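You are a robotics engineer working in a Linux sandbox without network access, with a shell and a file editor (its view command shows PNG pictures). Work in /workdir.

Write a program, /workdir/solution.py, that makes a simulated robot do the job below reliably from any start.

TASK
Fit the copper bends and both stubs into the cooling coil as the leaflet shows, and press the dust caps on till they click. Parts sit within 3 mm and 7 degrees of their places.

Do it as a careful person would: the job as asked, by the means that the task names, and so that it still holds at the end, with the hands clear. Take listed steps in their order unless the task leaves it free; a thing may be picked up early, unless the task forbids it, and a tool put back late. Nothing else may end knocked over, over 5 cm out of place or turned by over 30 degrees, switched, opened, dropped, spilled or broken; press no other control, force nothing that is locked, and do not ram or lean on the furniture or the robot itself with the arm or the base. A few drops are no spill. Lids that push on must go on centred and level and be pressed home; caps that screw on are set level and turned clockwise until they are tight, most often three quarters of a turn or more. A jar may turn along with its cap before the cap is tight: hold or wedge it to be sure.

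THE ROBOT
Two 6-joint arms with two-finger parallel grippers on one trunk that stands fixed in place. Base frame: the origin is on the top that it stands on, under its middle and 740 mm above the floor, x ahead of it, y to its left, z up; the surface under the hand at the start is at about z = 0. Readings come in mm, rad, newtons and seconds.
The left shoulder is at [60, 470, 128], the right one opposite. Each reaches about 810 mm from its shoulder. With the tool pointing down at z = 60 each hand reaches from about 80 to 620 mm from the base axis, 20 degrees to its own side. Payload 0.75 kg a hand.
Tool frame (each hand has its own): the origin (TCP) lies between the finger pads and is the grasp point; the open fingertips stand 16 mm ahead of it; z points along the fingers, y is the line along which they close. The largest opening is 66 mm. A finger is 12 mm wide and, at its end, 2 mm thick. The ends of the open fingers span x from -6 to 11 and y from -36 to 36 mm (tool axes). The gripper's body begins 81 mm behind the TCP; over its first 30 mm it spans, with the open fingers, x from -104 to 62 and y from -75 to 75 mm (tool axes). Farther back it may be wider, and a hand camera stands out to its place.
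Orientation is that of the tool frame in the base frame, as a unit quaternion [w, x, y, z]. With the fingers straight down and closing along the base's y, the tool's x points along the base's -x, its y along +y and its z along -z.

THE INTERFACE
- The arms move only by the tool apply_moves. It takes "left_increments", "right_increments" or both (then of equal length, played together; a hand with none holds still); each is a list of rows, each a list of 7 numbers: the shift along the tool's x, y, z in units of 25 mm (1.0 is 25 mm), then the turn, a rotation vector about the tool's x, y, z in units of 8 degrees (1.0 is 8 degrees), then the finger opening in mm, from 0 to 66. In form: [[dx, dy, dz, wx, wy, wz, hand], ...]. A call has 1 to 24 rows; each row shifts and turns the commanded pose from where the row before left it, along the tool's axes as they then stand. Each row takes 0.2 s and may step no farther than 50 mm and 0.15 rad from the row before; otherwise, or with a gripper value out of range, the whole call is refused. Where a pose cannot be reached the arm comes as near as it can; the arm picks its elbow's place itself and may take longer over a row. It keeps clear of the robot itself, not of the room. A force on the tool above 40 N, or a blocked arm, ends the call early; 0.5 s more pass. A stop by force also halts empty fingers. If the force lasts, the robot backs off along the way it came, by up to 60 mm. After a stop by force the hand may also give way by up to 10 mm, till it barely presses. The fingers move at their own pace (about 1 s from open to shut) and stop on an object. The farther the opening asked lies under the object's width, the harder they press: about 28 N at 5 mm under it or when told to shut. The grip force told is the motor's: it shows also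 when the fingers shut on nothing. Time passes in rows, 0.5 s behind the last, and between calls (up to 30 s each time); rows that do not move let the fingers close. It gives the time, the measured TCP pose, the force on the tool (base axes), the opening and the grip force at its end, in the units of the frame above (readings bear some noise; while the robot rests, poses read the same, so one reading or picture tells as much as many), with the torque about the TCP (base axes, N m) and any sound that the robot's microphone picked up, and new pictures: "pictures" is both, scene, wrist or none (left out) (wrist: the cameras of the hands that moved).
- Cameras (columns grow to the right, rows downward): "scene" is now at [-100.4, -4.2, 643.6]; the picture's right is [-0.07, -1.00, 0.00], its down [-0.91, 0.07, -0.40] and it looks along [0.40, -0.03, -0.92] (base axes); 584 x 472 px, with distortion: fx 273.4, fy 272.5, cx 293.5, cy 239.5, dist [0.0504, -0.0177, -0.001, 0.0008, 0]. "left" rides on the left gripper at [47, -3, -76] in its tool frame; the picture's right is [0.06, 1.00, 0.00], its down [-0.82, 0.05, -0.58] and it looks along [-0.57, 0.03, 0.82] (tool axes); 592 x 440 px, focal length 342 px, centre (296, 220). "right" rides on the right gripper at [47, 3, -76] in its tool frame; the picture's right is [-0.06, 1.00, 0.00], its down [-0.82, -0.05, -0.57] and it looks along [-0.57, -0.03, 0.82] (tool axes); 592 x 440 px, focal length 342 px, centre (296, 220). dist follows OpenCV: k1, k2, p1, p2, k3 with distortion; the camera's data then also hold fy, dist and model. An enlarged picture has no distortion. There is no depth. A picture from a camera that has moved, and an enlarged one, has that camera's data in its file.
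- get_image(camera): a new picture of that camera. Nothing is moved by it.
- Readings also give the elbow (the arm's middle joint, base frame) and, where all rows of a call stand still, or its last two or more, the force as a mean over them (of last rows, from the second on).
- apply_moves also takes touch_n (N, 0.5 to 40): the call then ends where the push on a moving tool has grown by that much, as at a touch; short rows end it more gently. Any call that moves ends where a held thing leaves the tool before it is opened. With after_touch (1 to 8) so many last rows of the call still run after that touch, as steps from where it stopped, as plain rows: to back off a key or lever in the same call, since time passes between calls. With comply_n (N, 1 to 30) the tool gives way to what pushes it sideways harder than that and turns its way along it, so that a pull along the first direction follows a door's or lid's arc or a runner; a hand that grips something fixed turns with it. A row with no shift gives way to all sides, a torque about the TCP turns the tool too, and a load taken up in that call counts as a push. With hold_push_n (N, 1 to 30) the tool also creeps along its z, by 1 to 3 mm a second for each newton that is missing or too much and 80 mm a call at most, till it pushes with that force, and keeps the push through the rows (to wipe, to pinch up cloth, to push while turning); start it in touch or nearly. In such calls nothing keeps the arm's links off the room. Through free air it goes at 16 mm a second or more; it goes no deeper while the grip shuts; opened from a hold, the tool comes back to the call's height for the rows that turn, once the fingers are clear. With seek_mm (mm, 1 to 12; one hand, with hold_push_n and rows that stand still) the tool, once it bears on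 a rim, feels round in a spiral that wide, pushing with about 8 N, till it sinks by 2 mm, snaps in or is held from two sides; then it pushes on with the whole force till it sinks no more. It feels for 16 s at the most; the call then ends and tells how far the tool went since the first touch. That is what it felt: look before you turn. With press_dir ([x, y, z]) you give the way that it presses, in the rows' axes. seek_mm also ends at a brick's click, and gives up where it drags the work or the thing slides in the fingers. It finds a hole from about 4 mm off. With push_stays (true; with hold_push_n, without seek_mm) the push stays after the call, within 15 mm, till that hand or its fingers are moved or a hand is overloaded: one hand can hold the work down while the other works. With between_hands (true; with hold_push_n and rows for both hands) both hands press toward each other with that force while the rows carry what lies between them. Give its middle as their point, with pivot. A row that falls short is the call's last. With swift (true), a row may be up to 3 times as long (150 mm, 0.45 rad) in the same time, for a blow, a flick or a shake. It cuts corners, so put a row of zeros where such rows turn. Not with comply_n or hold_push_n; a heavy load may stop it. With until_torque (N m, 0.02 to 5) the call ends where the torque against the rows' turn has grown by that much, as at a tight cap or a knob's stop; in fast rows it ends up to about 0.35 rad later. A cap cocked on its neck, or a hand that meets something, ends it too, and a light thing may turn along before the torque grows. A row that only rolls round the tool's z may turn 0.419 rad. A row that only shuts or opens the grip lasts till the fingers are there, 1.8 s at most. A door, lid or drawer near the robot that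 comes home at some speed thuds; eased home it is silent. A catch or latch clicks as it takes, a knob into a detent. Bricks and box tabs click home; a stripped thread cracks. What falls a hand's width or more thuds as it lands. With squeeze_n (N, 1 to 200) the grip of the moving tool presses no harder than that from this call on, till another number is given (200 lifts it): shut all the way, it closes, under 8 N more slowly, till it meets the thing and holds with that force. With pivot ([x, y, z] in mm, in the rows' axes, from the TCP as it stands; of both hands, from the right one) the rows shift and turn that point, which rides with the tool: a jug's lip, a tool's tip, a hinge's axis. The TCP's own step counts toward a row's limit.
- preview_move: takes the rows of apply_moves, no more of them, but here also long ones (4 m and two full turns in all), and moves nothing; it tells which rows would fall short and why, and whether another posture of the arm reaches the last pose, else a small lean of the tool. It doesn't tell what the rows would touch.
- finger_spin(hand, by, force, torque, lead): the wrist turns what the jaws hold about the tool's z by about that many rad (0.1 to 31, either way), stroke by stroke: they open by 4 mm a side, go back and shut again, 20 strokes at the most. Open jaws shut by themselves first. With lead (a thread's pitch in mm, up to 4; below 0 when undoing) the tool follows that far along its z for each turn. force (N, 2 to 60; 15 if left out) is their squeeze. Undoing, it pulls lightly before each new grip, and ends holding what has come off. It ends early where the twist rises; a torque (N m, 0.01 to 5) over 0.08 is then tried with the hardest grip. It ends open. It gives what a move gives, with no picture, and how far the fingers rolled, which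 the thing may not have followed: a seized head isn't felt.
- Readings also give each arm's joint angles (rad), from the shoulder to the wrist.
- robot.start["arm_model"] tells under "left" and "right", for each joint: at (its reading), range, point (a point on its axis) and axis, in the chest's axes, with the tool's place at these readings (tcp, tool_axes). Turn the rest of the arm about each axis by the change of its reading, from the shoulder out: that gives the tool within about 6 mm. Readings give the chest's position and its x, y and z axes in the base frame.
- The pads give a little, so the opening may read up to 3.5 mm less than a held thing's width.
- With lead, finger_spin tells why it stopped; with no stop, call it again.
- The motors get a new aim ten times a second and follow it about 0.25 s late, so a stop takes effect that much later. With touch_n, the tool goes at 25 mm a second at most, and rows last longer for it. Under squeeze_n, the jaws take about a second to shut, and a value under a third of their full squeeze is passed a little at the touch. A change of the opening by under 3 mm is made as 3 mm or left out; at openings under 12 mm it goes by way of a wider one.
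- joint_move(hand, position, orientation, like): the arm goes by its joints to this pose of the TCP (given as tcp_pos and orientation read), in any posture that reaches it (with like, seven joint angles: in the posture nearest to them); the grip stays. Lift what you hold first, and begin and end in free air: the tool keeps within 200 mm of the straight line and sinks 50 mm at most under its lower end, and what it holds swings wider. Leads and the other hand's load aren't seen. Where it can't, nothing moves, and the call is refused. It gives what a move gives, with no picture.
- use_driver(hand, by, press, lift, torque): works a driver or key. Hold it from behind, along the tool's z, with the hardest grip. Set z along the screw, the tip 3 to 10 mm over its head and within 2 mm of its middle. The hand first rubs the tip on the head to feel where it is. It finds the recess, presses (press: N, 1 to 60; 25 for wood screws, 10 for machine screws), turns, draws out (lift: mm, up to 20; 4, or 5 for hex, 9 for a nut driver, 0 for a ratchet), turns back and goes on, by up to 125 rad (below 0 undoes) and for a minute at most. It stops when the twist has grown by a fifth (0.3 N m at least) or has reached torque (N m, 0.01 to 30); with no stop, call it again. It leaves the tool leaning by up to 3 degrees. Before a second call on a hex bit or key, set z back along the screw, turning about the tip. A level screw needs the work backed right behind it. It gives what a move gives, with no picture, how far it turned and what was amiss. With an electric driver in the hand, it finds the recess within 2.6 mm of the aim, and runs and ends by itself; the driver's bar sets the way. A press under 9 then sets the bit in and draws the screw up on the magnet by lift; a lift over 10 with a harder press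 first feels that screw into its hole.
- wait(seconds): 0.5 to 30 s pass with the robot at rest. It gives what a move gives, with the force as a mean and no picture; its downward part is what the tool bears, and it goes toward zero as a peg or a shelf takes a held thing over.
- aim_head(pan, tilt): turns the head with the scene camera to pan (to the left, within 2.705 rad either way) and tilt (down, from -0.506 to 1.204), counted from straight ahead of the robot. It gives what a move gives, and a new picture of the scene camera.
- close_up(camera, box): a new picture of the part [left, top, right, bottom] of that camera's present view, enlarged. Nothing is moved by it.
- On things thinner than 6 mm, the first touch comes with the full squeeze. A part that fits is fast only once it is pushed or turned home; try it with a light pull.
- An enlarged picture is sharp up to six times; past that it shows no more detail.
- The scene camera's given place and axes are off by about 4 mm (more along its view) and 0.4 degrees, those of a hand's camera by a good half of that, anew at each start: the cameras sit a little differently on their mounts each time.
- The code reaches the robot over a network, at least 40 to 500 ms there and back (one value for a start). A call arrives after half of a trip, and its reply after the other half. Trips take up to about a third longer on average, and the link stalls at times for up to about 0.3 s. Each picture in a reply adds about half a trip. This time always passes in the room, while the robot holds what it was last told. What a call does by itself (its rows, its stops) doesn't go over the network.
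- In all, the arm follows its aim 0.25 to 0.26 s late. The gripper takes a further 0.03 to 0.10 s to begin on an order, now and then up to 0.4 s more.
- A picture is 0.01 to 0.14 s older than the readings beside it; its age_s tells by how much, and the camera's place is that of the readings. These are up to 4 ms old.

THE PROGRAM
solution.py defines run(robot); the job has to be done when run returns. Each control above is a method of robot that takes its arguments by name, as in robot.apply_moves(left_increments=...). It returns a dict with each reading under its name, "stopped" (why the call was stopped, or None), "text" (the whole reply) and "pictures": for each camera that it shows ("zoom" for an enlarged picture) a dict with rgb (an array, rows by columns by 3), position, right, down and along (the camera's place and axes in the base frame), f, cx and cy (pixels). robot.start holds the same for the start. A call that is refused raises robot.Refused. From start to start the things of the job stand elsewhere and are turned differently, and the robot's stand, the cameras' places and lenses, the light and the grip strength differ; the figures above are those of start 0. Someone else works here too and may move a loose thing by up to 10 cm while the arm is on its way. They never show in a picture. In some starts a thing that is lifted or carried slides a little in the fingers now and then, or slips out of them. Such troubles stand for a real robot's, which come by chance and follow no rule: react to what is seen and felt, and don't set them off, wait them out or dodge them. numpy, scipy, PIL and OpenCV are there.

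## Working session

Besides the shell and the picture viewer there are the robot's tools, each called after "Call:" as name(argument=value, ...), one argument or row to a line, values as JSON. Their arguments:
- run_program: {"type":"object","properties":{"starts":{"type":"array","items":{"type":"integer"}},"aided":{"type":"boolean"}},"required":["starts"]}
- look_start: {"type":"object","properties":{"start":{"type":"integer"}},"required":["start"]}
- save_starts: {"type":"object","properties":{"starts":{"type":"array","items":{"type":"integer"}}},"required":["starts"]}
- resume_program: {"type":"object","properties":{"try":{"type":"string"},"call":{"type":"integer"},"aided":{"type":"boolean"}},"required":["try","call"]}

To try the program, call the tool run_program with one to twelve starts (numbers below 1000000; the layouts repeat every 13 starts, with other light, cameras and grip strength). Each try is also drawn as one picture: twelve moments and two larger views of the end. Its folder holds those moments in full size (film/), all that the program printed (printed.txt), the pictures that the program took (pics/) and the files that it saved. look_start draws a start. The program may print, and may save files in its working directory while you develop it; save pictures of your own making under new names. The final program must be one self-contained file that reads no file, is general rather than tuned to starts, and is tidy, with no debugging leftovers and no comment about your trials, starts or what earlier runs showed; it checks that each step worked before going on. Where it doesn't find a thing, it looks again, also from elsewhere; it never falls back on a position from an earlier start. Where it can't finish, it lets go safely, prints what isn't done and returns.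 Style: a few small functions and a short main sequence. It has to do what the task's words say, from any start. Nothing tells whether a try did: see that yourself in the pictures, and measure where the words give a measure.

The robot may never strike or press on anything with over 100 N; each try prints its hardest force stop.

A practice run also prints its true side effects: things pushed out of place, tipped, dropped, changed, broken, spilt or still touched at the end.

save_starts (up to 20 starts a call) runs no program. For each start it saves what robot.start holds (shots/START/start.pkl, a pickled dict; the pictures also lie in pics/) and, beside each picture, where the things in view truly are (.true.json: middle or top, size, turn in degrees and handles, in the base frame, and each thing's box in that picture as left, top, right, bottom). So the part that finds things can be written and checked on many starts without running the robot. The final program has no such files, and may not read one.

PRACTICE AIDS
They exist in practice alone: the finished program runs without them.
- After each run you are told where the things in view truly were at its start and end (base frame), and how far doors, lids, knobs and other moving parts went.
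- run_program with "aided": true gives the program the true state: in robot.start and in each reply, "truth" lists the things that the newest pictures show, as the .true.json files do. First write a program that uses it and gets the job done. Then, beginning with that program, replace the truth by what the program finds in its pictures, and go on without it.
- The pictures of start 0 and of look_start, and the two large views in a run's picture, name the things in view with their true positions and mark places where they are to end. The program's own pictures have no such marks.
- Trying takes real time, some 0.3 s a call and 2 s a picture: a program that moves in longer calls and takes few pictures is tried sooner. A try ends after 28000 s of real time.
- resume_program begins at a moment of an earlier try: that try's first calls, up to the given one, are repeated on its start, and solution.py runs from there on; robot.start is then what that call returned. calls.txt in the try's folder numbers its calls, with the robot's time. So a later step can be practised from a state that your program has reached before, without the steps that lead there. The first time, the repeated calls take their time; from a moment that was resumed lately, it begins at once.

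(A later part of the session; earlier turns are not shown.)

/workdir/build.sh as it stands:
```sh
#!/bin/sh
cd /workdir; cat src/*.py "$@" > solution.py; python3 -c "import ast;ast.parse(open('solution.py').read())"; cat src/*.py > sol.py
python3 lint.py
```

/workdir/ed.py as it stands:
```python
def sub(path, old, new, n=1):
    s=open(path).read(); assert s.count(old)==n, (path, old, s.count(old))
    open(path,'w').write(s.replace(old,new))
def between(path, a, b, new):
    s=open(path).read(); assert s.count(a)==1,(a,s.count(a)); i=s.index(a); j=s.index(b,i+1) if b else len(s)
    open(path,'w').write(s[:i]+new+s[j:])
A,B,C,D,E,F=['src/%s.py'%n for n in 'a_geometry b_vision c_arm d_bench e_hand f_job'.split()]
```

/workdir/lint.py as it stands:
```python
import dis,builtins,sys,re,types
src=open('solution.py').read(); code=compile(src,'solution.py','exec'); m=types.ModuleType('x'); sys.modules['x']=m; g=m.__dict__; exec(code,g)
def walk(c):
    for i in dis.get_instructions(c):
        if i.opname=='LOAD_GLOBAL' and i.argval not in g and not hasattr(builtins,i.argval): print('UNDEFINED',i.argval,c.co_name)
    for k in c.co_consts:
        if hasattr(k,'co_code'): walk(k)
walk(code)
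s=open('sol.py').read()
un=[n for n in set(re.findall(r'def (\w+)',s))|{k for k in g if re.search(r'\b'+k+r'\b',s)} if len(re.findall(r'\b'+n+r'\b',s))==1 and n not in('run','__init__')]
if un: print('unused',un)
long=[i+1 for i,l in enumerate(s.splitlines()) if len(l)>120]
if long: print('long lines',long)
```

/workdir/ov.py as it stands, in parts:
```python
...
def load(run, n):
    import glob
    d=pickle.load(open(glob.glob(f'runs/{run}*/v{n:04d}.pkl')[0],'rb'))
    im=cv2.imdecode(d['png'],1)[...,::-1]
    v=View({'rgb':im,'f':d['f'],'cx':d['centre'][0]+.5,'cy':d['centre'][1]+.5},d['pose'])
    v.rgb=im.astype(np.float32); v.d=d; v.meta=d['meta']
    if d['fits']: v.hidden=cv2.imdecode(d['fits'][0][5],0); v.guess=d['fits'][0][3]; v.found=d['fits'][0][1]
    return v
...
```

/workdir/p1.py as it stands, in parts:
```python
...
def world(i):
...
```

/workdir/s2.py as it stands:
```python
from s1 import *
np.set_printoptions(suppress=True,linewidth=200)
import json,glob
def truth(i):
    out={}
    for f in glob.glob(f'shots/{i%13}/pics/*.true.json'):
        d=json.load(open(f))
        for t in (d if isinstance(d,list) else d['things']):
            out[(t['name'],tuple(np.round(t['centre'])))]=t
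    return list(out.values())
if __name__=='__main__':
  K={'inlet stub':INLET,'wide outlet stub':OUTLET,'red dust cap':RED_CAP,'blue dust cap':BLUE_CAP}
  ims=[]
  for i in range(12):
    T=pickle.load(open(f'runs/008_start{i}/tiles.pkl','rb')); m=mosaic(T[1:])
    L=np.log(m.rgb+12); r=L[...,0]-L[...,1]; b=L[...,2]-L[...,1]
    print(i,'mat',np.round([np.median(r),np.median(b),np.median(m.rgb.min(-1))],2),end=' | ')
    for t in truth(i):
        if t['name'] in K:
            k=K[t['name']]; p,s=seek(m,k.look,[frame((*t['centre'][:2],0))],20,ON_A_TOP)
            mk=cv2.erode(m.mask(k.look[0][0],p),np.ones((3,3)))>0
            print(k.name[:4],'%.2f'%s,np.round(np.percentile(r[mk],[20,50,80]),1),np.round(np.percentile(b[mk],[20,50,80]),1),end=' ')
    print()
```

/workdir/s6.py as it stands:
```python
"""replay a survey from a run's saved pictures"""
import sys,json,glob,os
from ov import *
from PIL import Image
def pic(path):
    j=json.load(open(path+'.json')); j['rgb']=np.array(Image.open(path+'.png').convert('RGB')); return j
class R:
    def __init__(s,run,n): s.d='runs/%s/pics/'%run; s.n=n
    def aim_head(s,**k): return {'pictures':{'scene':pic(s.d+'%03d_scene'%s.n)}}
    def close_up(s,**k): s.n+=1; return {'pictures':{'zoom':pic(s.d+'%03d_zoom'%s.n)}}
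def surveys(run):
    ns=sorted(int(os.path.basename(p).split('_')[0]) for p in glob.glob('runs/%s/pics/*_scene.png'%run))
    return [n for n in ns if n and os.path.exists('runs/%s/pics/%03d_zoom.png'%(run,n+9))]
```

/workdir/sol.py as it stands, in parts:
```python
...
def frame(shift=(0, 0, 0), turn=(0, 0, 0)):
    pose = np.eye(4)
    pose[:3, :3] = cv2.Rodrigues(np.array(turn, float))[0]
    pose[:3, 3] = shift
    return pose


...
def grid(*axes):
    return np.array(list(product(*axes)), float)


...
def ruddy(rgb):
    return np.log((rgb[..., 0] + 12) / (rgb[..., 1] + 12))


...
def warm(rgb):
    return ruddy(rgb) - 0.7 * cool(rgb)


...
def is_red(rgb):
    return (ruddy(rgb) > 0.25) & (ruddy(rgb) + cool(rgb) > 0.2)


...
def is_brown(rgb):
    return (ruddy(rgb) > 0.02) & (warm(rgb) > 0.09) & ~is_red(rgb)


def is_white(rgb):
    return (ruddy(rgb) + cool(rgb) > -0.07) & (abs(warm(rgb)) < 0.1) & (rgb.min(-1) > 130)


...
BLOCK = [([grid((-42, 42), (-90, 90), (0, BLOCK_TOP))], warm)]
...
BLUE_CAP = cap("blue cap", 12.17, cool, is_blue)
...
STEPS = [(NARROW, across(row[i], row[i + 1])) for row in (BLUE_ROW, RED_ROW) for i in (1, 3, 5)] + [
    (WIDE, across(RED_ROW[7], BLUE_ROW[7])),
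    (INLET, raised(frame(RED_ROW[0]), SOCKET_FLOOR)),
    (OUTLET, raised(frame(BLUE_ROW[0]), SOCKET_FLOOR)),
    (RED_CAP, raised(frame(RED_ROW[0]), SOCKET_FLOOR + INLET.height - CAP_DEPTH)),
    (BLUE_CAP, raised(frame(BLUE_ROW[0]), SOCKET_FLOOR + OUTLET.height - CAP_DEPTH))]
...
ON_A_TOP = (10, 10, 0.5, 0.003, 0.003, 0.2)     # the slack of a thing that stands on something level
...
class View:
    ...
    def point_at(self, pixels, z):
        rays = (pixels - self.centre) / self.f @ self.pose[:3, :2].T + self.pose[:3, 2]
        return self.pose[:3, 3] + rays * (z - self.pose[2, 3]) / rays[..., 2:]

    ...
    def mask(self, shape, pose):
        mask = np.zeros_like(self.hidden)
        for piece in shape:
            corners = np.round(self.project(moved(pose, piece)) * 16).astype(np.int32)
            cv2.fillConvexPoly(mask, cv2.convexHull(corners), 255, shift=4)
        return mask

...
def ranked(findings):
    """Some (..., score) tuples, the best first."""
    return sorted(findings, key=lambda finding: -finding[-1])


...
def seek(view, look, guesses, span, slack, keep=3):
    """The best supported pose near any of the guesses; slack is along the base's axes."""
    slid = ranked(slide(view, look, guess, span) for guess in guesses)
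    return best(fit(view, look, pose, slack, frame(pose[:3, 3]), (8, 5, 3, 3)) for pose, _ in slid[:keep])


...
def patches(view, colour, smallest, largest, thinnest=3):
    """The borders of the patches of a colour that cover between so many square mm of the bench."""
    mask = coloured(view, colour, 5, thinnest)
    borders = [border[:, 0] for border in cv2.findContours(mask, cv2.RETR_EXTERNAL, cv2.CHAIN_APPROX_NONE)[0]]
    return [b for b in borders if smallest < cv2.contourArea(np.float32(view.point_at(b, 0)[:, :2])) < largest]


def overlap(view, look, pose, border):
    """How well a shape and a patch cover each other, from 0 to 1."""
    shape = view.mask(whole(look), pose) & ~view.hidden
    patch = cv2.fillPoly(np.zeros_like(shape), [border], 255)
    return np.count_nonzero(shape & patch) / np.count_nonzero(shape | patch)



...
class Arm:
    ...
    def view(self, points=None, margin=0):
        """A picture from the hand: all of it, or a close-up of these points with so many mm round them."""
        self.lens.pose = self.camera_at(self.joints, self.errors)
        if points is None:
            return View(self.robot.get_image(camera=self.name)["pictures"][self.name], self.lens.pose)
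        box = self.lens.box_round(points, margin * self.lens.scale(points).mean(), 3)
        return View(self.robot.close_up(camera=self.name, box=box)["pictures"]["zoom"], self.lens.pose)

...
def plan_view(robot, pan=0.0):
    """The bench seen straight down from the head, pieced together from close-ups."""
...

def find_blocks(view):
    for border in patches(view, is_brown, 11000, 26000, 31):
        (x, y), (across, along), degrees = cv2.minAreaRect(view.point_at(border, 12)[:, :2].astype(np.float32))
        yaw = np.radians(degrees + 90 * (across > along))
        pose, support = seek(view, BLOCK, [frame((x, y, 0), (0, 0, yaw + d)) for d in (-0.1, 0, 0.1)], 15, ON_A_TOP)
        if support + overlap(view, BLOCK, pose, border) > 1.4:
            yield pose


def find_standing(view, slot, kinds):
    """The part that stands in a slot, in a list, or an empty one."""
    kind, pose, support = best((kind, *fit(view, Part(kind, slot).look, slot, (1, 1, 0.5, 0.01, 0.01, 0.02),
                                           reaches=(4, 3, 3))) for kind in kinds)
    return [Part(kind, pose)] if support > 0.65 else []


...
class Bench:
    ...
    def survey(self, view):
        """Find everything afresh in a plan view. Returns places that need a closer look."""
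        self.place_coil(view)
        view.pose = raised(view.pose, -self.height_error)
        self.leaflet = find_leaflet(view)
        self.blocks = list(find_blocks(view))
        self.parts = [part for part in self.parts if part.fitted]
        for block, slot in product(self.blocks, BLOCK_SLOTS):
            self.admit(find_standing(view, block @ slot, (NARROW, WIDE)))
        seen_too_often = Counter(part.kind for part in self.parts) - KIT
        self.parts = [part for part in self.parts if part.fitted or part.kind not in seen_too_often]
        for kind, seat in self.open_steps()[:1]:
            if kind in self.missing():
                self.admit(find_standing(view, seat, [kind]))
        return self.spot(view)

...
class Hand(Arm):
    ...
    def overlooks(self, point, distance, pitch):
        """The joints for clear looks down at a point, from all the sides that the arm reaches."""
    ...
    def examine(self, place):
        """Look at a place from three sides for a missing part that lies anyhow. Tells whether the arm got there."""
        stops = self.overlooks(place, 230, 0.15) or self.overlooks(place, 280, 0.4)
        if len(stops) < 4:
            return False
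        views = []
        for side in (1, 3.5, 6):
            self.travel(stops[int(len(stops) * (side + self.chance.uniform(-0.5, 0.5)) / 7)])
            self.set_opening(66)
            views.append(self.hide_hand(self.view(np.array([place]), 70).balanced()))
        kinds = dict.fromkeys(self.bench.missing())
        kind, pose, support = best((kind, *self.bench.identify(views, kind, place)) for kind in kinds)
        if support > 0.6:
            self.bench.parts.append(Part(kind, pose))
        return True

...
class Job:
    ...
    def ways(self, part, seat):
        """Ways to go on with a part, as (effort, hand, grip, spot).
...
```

View /workdir/tmp/m.png

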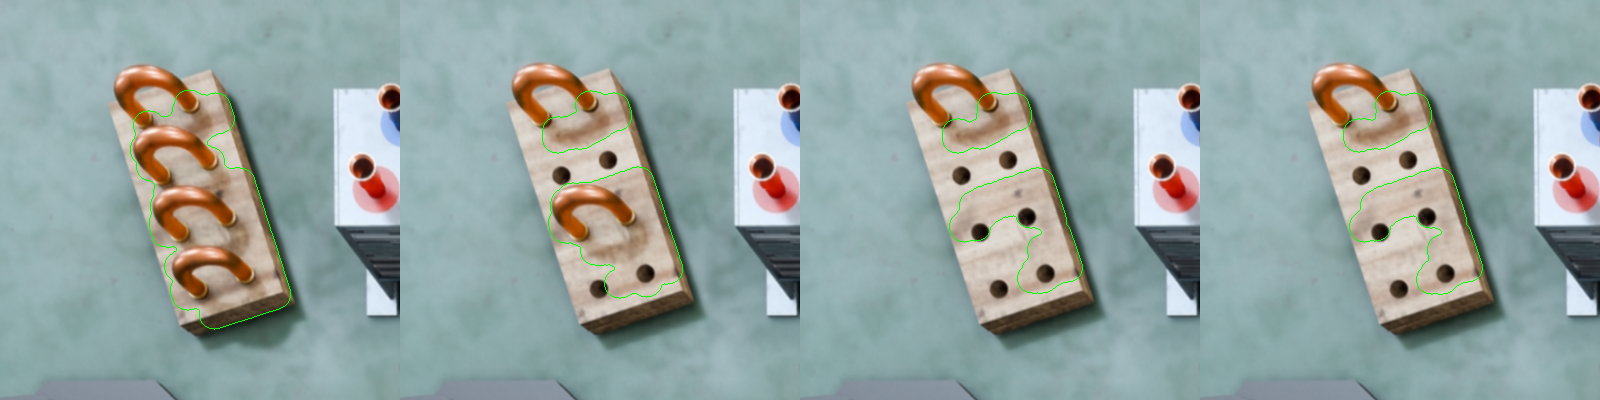

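```bash
cd /workdir; mkdir -p tmp/plans; cat > s7.py <<'E'
from s6 import *
for d in sorted(glob.glob('runs/01[678]_*')+glob.glob('runs/02[1456]_*')):
    run=os.path.basename(d); ns=surveys(run)
    for n in dict.fromkeys(ns[:1]+ns[2:][-1:]):
        f='tmp/plans/%s_%d.pkl'%(run,n)
        if os.path.exists(f): continue
        v=plan_view(R(run,n)); v.rgb=v.rgb.astype(np.float16); pickle.dump(v,open(f,'wb'))
E
OMP_NUM_THREADS=1 timeout 400 python3 s7.py; ls tmp/plans | wc -l; df -h . | tail -1
cat > s8.py <<'E'
from s6 import *
def plans():
    for f in sorted(glob.glob('tmp/plans/*.pkl')):
        v=pickle.load(open(f,'rb')); v.rgb=v.rgb.astype(np.float32); yield os.path.basename(f)[:-4],v
if __name__=='__main__':
  for name,v in plans():
    out=[]
    for pose in find_blocks(v):
        m=v.mask([grid((-38,38),(-86,86),[19])],pose)>0
        out.append('r10 %.2f w10 %.2f share %.2f'%(np.percentile(ruddy(v.rgb[m]),10),np.percentile(warm(v.rgb[m]),10),is_brown(v.rgb[m]).mean()))
    t=v.rgb[300:800:5,300:1100:5].reshape(-1,3)
    print(name,'bench r %.2f w %.2f |'%(np.median(ruddy(t)),np.median(warm(t))),' | '.join(out),flush=True)
E
OMP_NUM_THREADS=1 timeout 170 python3 s8.py
```

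```text
6
/dev/vda        252G   11G   71G  13% /
016_start26_6 bench r -0.05 w -0.06 | r10 0.13 w10 0.24 share 1.00 | r10 0.11 w10 0.20 share 1.00
016_start26_700 bench r -0.05 w -0.06 | r10 0.10 w10 0.18 share 1.00 | r10 0.07 w10 0.11 share 0.99
016_start27_6 bench r -0.22 w -0.14 | r10 0.11 w10 0.19 share 1.00 | r10 0.13 w10 0.24 share 1.00
016_start28_7 bench r -0.15 w -0.11 | r10 0.10 w10 0.17 share 1.00 | r10 0.08 w10 0.14 share 1.00
016_start29_7 bench r -0.14 w -0.08 | r10 0.10 w10 0.18 share 1.00 | r10 0.09 w10 0.15 share 1.00
016_start30_7 bench r -0.14 w -0.11 | r10 0.09 w10 0.16 share 1.00 | r10 0.08 w10 0.14 share 1.00Traceback (most recent call last):
  File "/workdir/s7.py", line 7, in <module>
    v=plan_view(R(run,n)); v.rgb=v.rgb.astype(np.float16); pickle.dump(v,open(f,'wb'))
  File "/workdir/sol.py", line 759, in plan_view
    tile = View(robot.close_up(camera="scene", box=box)["pictures"]["zoom"])
                ~~~~~~~~~~~~~~^^^^^^^^^^^^^^^^^^^^^^^^^
  File "/workdir/s6.py", line 10, in close_up
    def close_up(s,**k): s.n+=1; return {'pictures':{'zoom':pic(s.d+'%03d_zoom'%s.n)}}
                                                            ~~~^^^^^^^^^^^^^^^^^^^^^
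  File "/workdir/s6.py", line 6, in pic
    j=json.load(open(path+'.json')); j['rgb']=np.array(Image.open(path+'.png').convert('RGB')); return j
                ~~~~^^^^^^^^^^^^^^
FileNotFoundError: [Errno 2] No such file or directory: 'runs/016_start31/pics/014_zoom.json'
```

```bash
cd /workdir && python3 - <<'E'
from ed import *
sub('s6.py',"os.path.exists('runs/%s/pics/%03d_zoom.png'%(run,n+9))]","all(os.path.exists('runs/%s/pics/%03d_zoom.png'%(run,n+i)) for i in range(1,10))]")
E
OMP_NUM_THREADS=1 timeout 300 python3 s7.py; ls tmp/plans | wc -l; OMP_NUM_THREADS=1 timeout 200 python3 s8.py
```

```text
65
016_start26_6 bench r -0.05 w -0.06 | r10 0.13 w10 0.24 share 1.00 | r10 0.11 w10 0.20 share 1.00
016_start26_700 bench r -0.05 w -0.06 | r10 0.10 w10 0.18 share 1.00 | r10 0.07 w10 0.11 share 0.99
016_start27_6 bench r -0.22 w -0.14 | r10 0.11 w10 0.19 share 1.00 | r10 0.13 w10 0.24 share 1.00
016_start28_7 bench r -0.15 w -0.11 | r10 0.10 w10 0.17 share 1.00 | r10 0.08 w10 0.14 share 1.00
016_start29_7 bench r -0.14 w -0.08 | r10 0.10 w10 0.18 share 1.00 | r10 0.09 w10 0.15 share 1.00
016_start30_7 bench r -0.14 w -0.11 | r10 0.09 w10 0.16 share 1.00 | r10 0.08 w10 0.14 share 1.00
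016_start31_81 bench r -0.13 w -0.07 | r10 0.08 w10 0.13 share 1.00 | r10 0.08 w10 0.14 share 0.99
017_start32_598 bench r -0.16 w -0.12 | r10 0.08 w10 0.15 share 1.00 | r10 0.06 w10 0.10 share 0.98
017_start32_7 bench r -0.15 w -0.11 | r10 0.11 w10 0.20 share 1.00 | r10 0.09 w10 0.15 share 1.00
017_start33_462 bench r -0.13 w -0.10 | r10 0.05 w10 0.08 share 0.85 | r10 0.06 w10 0.10 share 0.96
017_start33_7 bench r -0.13 w -0.09 | r10 0.07 w10 0.13 share 1.00 | r10 0.09 w10 0.15 share 1.00
017_start34_504 bench r -0.15 w -0.08 | r10 0.09 w10 0.15 share 1.00 | r10 0.07 w10 0.12 share 1.00
017_start34_7 bench r -0.15 w -0.08 | r10 0.12 w10 0.21 share 1.00 | r10 0.11 w10 0.19 share 1.00
017_start35_7 bench r -0.15 w -0.08 | r10 0.09 w10 0.15 share 1.00 | r10 0.10 w10 0.18 share 1.00
017_start36_7 bench r -0.13 w -0.09 | r10 0.09 w10 0.16 share 1.00 | r10 0.08 w10 0.13 share 1.00
017_start37_7 bench r -0.16 w -0.11 | r10 0.11 w10 0.19 share 1.00 | r10 0.09 w10 0.16 share 1.00
017_start38_6 bench r -0.15 w -0.10 | r10 0.10 w10 0.18 share 1.00 | r10 0.11 w10 0.19 share 1.00
017_start39_81 bench r -0.07 w -0.08 | r10 0.12 w10 0.23 share 1.00 | r10 0.11 w10 0.19 share 1.00
018_start40_6 bench r -0.21 w -0.11 | r10 0.13 w10 0.25 share 1.00 | r10 0.15 w10 0.29 share 1.00
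018_start41_7 bench r -0.15 w -0.08 | r10 0.11 w10 0.20 share 1.00 | r10 0.10 w10 0.17 share 1.00
018_start42_7 bench r -0.13 w -0.06 | r10 0.10 w10 0.17 share 1.00 | r10 0.08 w10 0.15 share 1.00
018_start43_7 bench r -0.15 w -0.10 | r10 0.10 w10 0.18 share 1.00 | r10 0.09 w10 0.16 share 1.00
018_start44_7 bench r -0.16 w -0.14 | r10 0.05 w10 0.10 share 0.92 | r10 0.07 w10 0.12 share 0.98
018_start45_81 bench r -0.15 w -0.11 | r10 0.10 w10 0.18 share 1.00 | r10 0.08 w10 0.15 share 1.00
018_start46_7 bench r -0.14 w -0.08 | r10 0.09 w10 0.17 share 1.00 | r10 0.11 w10 0.19 share 1.00
018_start47_81 bench r -0.13 w -0.06 | r10 0.10 w10 0.18 share 1.00 | r10 0.08 w10 0.14 share 1.00
018_start48_7 bench r -0.14 w -0.07 | r10 0.09 w10 0.16 share 1.00 | r10 0.11 w10 0.20 share 1.00
018_start49_622 bench r -0.13 w -0.07 | r10 0.06 w10 0.10 share 0.95
018_start49_7 bench r -0.13 w -0.07 | r10 0.10 w10 0.16 share 1.00 | r10 0.09 w10 0.15 share 1.00
018_start50_82 bench r -0.16 w -0.09 | r10 0.12 w10 0.21 share 1.00 | r10 0.10 w10 0.17 share 1.00
018_start51_8 bench r -0.14 w -0.11 | r10 0.08 w10 0.15 share 1.00 | r10 0.10 w10 0.17 share 1.00
021_start52_80 bench r -0.05 w -0.05 | r10 0.10 w10 0.18 share 1.00 | r10 0.09 w10 0.15 share 0.99
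021_start53_492 bench r -0.25 w -0.20 | r10 0.06 w10 0.11 share 0.99 | r10 0.09 w10 0.17 share 1.00
021_start53_6 bench r -0.25 w -0.19 | r10 0.09 w10 0.16 share 1.00 | r10 0.11 w10 0.20 share 1.00
021_start54_507 bench r -0.12 w -0.06 | r10 0.07 w10 0.11 share 0.96 | r10 0.05 w10 0.09 share 0.88
021_start54_7 bench r -0.12 w -0.06 | r10 0.10 w10 0.17 share 1.00 | r10 0.09 w10 0.16 share 1.00
021_start55_491 bench r -0.18 w -0.15 | r10 0.07 w10 0.13 share 1.00 | r10 0.05 w10 0.10 share 0.94
021_start55_7 bench r -0.17 w -0.14 | r10 0.10 w10 0.17 share 1.00 | r10 0.08 w10 0.13 share 1.00
021_start56_194 bench r -0.13 w -0.07 | r10 0.10 w10 0.18 share 1.00 | r10 0.09 w10 0.17 share 1.00
021_start56_7 bench r -0.13 w -0.07 | r10 0.10 w10 0.18 share 1.00 | r10 0.09 w10 0.17 share 1.00
021_start57_6 bench r -0.13 w -0.06 | r10 0.09 w10 0.16 share 1.00 | r10 0.10 w10 0.18 share 1.00
021_start58_7 bench r -0.13 w -0.06 | r10 0.12 w10 0.21 share 1.00 | r10 0.09 w10 0.17 share 1.00
021_start59_7 bench r -0.14 w -0.08 | r10 0.09 w10 0.17 share 1.00 | r10 0.11 w10 0.19 share 1.00
021_start60_500 bench r -0.14 w -0.07 | r10 0.08 w10 0.14 share 1.00 | r10 0.07 w10 0.11 share 0.99
021_start60_7 bench r -0.14 w -0.07 | r10 0.11 w10 0.20 share 1.00 | r10 0.10 w10 0.17 share 1.00
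021_start61_591 bench r -0.14 w -0.08 | r10 0.06 w10 0.11 share 0.98 | r10 0.08 w10 0.14 share 1.00
021_start61_7 bench r -0.14 w -0.07 | r10 0.09 w10 0.16 share 1.00 | r10 0.11 w10 0.19 share 1.00
021_start62_7 bench r -0.14 w -0.12 | r10 0.09 w10 0.15 share 1.00 | r10 0.07 w10 0.12 share 0.99
021_start63_7 bench r -0.14 w -0.08 | r10 0.11 w10 0.19 share 1.00 | r10 0.10 w10 0.17 share 1.00
024_start40_1867 bench r -0.21 w -0.12 | r10 0.10 w10 0.19 share 1.00 | r10 0.13 w10 0.26 share 1.00
024_start40_6 bench r -0.21 w -0.11 | r10 0.13 w10 0.25 share 1.00 | r10 0.15 w10 0.29 share 1.00
024_start43_593 bench r -0.15 w -0.11 | r10 0.08 w10 0.14 share 1.00 | r10 0.06 w10 0.11 share 1.00
024_start43_7 bench r -0.15 w -0.10 | r10 0.10 w10 0.18 share 1.00 | r10 0.09 w10 0.16 share 1.00
024_start46_685 bench r -0.15 w -0.09 | r10 0.06 w10 0.11 share 0.98 | r10 0.08 w10 0.13 share 1.00
024_start46_7 bench r -0.14 w -0.08 | r10 0.09 w10 0.17 share 1.00 | r10 0.11 w10 0.19 share 1.00
024_start47_80 bench r -0.13 w -0.06 | r10 0.10 w10 0.18 share 1.00 | r10 0.08 w10 0.14 share 1.00
024_start47_858 bench r -0.13 w -0.07 | r10 0.07 w10 0.12 share 0.98 | r10 0.04 w10 0.08 share 0.82
025_start40_1308 bench r -0.21 w -0.12 | r10 0.10 w10 0.18 share 1.00 | r10 0.13 w10 0.26 share 1.00
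025_start40_6 bench r -0.21 w -0.11 | r10 0.13 w10 0.25 share 1.00 | r10 0.15 w10 0.29 share 1.00
025_start43_632 bench r -0.15 w -0.10 | r10 0.08 w10 0.13 share 1.00 | r10 0.06 w10 0.11 share 1.00
025_start43_7 bench r -0.15 w -0.10 | r10 0.10 w10 0.18 share 1.00 | r10 0.09 w10 0.16 share 1.00
026_start43_1127 bench r -0.15 w -0.11 | r10 0.08 w10 0.13 share 1.00 | r10 0.06 w10 0.11 share 1.00
026_start43_7 bench r -0.15 w -0.10 | r10 0.10 w10 0.18 share 1.00 | r10 0.09 w10 0.16 share 1.00
026_start44_1471 bench r -0.16 w -0.14 | r10 0.06 w10 0.10 share 0.95
026_start44_7 bench r -0.16 w -0.14 | r10 0.05 w10 0.10 share 0.92 | r10 0.07 w10 0.12 share 0.98
```

```bash
cd /workdir && python3 - <<'E'
from ed import *
sub(A,'''def is_white(rgb):''','''def is_beige(rgb):
    return (ruddy(rgb) > 0.01) & (warm(rgb) > 0.035) & ~is_red(rgb)


def is_white(rgb):''')
between(D,'def find_blocks(view):','def find_standing(','''def find_blocks(view):
    """The poses of the kitting blocks. Their wood looks brown or, in a bright light, beige."""
    findings, blocks = [], []
    for border in patches(view, is_brown, 11000, 26000, 31) + patches(view, is_beige, 11000, 26000, 31):
        (x, y), (across, along), degrees = cv2.minAreaRect(view.point_at(border, 12)[:, :2].astype(np.float32))
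        yaw = np.radians(degrees + 90 * (across > along))
        pose, support = seek(view, BLOCK, [frame((x, y, 0), (0, 0, yaw + d)) for d in (-0.1, 0, 0.1)], 15, ON_A_TOP)
        findings.append((pose, support + overlap(view, BLOCK, pose, border)))
    for pose, score in ranked(findings):
        if score > 1.4 and all(norm((pose - block)[:3, 3]) > 60 for block in blocks):
            blocks.append(pose)
    return blocks


''')
E
./build.sh; cat > s9.py <<'E'
from s8 import *
import sol
for name,v in plans():
    out=[]
    for c in (is_brown,is_beige):
        o=[]
        for border in patches(v,c,11000,26000,31):
            (x, y), (ac, al), degrees = cv2.minAreaRect(v.point_at(border, 12)[:, :2].astype(np.float32))
            yaw = np.radians(degrees + 90 * (ac > al))
            pose, support = seek(v, BLOCK, [frame((x, y, 0), (0, 0, yaw + d)) for d in (-0.1, 0, 0.1)], 15, ON_A_TOP)
            o.append('%.2f'%(support+overlap(v,BLOCK,pose,border)))
        out.append(' '.join(o))
    if len(out[1].split())!=2 or min(out[1].split())<'1.75' or len(out[0].split())!=2: print(name,' | '.join(out),len(find_blocks(v)),flush=True)
E
OMP_NUM_THREADS=1 timeout 400 python3 s9.py
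```

```text
016_start26_6 1.75 1.79 1.28 | 0.85 0.79 1.74 1.79 1.28 1.26 2
016_start26_700 1.87 1.81 1.28 | 1.86 1.82 1.28 1.26 2
016_start29_7 0.99 1.92 1.81 | 1.91 1.82 2
016_start31_81 1.76 1.70 | 0.86 1.76 1.71 2
017_start34_504 1.07 1.93 1.91 | 0.88 1.94 1.92 2
017_start34_7 1.06 1.94 1.80 | 0.87 1.94 1.81 2
017_start35_7 1.81 1.87 | 0.83 1.81 1.87 2
017_start36_7 1.90 1.71 | 1.90 1.73 2
017_start37_7 1.85 1.69 | 1.86 1.69 1.32 2
017_start39_81 1.86 1.90 1.28 1.10 | 1.86 1.90 1.28 1.23 2
018_start40_6 1.96 1.79 | 0.97 1.96 1.79 2
018_start41_7 1.10 0.97 1.94 1.80 | 0.82 1.93 1.80 2
018_start42_7 1.85 1.77 | 0.68 1.86 1.78 2
018_start43_7 1.88 1.78 | 1.88 1.79 0.96 2
018_start46_7 1.83 1.85 | 0.82 1.84 1.85 2
018_start47_81 0.93 1.90 1.76 | 1.90 1.77 2
018_start48_7 1.85 1.87 | 0.90 1.85 1.88 2
018_start49_622 0.96 0.89 1.84 | 1.89 1.77 2
018_start49_7 0.97 0.93 1.90 1.70 | 1.90 1.70 2
018_start50_82 1.88 1.72 | 1.89 1.72 2
021_start52_80 1.86 1.86 | 0.94 0.89 1.86 1.89 1.25 1.13 2
021_start54_507 1.86 1.75 | 0.64 1.92 1.94 2
021_start54_7 1.91 1.78 | 0.64 1.92 1.78 2
021_start55_7 1.92 1.74 | 1.92 1.74 2
021_start56_194 0.92 1.88 1.80 | 1.89 1.80 2
021_start56_7 0.98 1.88 1.81 | 0.88 1.89 1.81 2
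021_start57_6 1.80 1.84 | 0.62 1.80 1.85 2
021_start58_7 0.84 1.86 1.80 | 0.66 1.87 1.80 2
021_start59_7 1.86 1.85 | 0.87 1.86 1.86 2
021_start60_500 1.91 1.89 | 0.87 1.92 1.90 2
021_start60_7 1.91 1.78 | 0.85 1.90 1.79 2
021_start61_591 1.85 1.88 | 0.84 1.87 1.88 2
021_start61_7 1.82 1.87 | 0.85 1.82 1.87 2
021_start62_7 0.92 1.90 1.70 | 0.93 1.90 1.72 2
021_start63_7 0.98 1.07 1.91 1.71 | 0.89 1.90 1.71 0.74 2
024_start40_1867 1.94 1.83 | 0.93 1.93 1.83 2
024_start40_6 1.95 1.78 | 0.97 1.95 1.78 2
024_start43_7 1.89 1.76 | 1.89 1.77 0.96 2
024_start46_685 1.86 1.85 | 1.54 1.85 2
024_start46_7 1.85 1.84 | 0.83 1.85 1.84 2
024_start47_80 1.89 1.74 | 0.94 1.89 1.75 2
024_start47_858 1.89 1.52 | 0.92 1.92 1.90 2
025_start40_1308 1.95 1.85 | 0.91 1.95 1.85 2
025_start40_6 1.95 1.77 | 0.97 1.95 1.77 2
025_start43_7 1.87 1.77 | 1.87 1.78 0.96 2
026_start43_7 1.87 1.78 | 1.87 1.79 0.96 2
026_start44_1471 1.77 | 1.82 1.93 2
```

```bash
cd /workdir && python3 - <<'E'
from ed import *
sub(D,"if score > 1.4 and all(","if score > 1.5 and all(")
sub(D,"self.blocks = list(find_blocks(view))","self.blocks = find_blocks(view)")
E
./build.sh
cat > p7.py <<'E'
from p1 import *
job=world(4); pt=np.array([394,5,10.])
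for h in job.hands:
    for d,p in ((230,.15),(280,.4),(280,.15),(280,-.2),(330,.15),(330,.4),(330,-.2),(280,.65),(200,.4),(200,.65)):
        print(h.name,d,p,[round(j[5],1) for j in h.overlooks(pt,d,p)].__repr__().replace('np.float64',''))
part=[p for p in job.bench.parts if p.kind is BLUE_CAP][0]; job.bench.parts=[part]
part.pose=frame((394,5,17),(np.pi,0,0))
w=min(job.ways(part,job.bench.coil@STEPS[-1][1]),key=lambda w:w[0]); print(w[0],w[1].name,w[3])
E
OMP_NUM_THREADS=1 timeout 400 python3 p7.py
```

```text
left 230 0.15 [(-0.7), (-0.4), (-0.1)]
left 280 0.4 []
left 280 0.15 [(-1.1), (-0.8), (-0.4), (-0.1), (0.2), (0.6), (0.9)]
left 280 -0.2 [(-1.0), (-0.6)]
left 330 0.15 [(-0.8), (-0.5), (-0.1), (0.3), (0.6)]
left 330 0.4 []
left 330 -0.2 [(-1.0), (-0.6)]
left 280 0.65 [(-2.6), (-2.2), (-1.9), (-1.8), (1.8), (2.0), (2.3), (2.7)]
left 200 0.4 []
left 200 0.65 []
right 230 0.15 [(-0.4), (-0.1)]
right 280 0.4 []
right 280 0.15 [(-0.8), (-0.4), (-0.1), (0.2), (0.6)]
right 280 -0.2 [(-1.0), (-0.6)]
right 330 0.15 [(-0.8), (-0.5), (-0.1), (0.3), (0.6)]
right 330 0.4 []
right 330 -0.2 [(-1.0), (-0.6), (-0.1)]
right 280 0.65 [(-2.6), (-2.2), (-1.9), (-1.8), (2.0), (2.3), (2.7)]
right 200 0.4 []
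right 200 0.65 []
33.725339405433324 left [[ -1.    -0.     0.   360.  ]
 [  0.    -0.     1.   211.5 ]
 [  0.     1.     0.    12.37]
 [  0.     0.     0.     1.  ]]
```

```bash
cd /workdir && python3 - <<'E'
from ed import *
sub(E,'''        stops = self.overlooks(place, 230, 0.15) or self.overlooks(place, 280, 0.4)
        if len(stops) < 4:
            return False
''','''        rounds = (self.overlooks(place, *how) for how in ((230, 0.15), (280, 0.4), (280, 0.15), (280, 0.65)))
        stops = next((stops for stops in rounds if len(stops) > 3), None)
        if stops is None:
            return False
''')
E
./build.sh && cp -r src tmp/src_027 && cat x_full.py && ./build.sh dev.py x_full.py
```

```text
run = dev(run)
```

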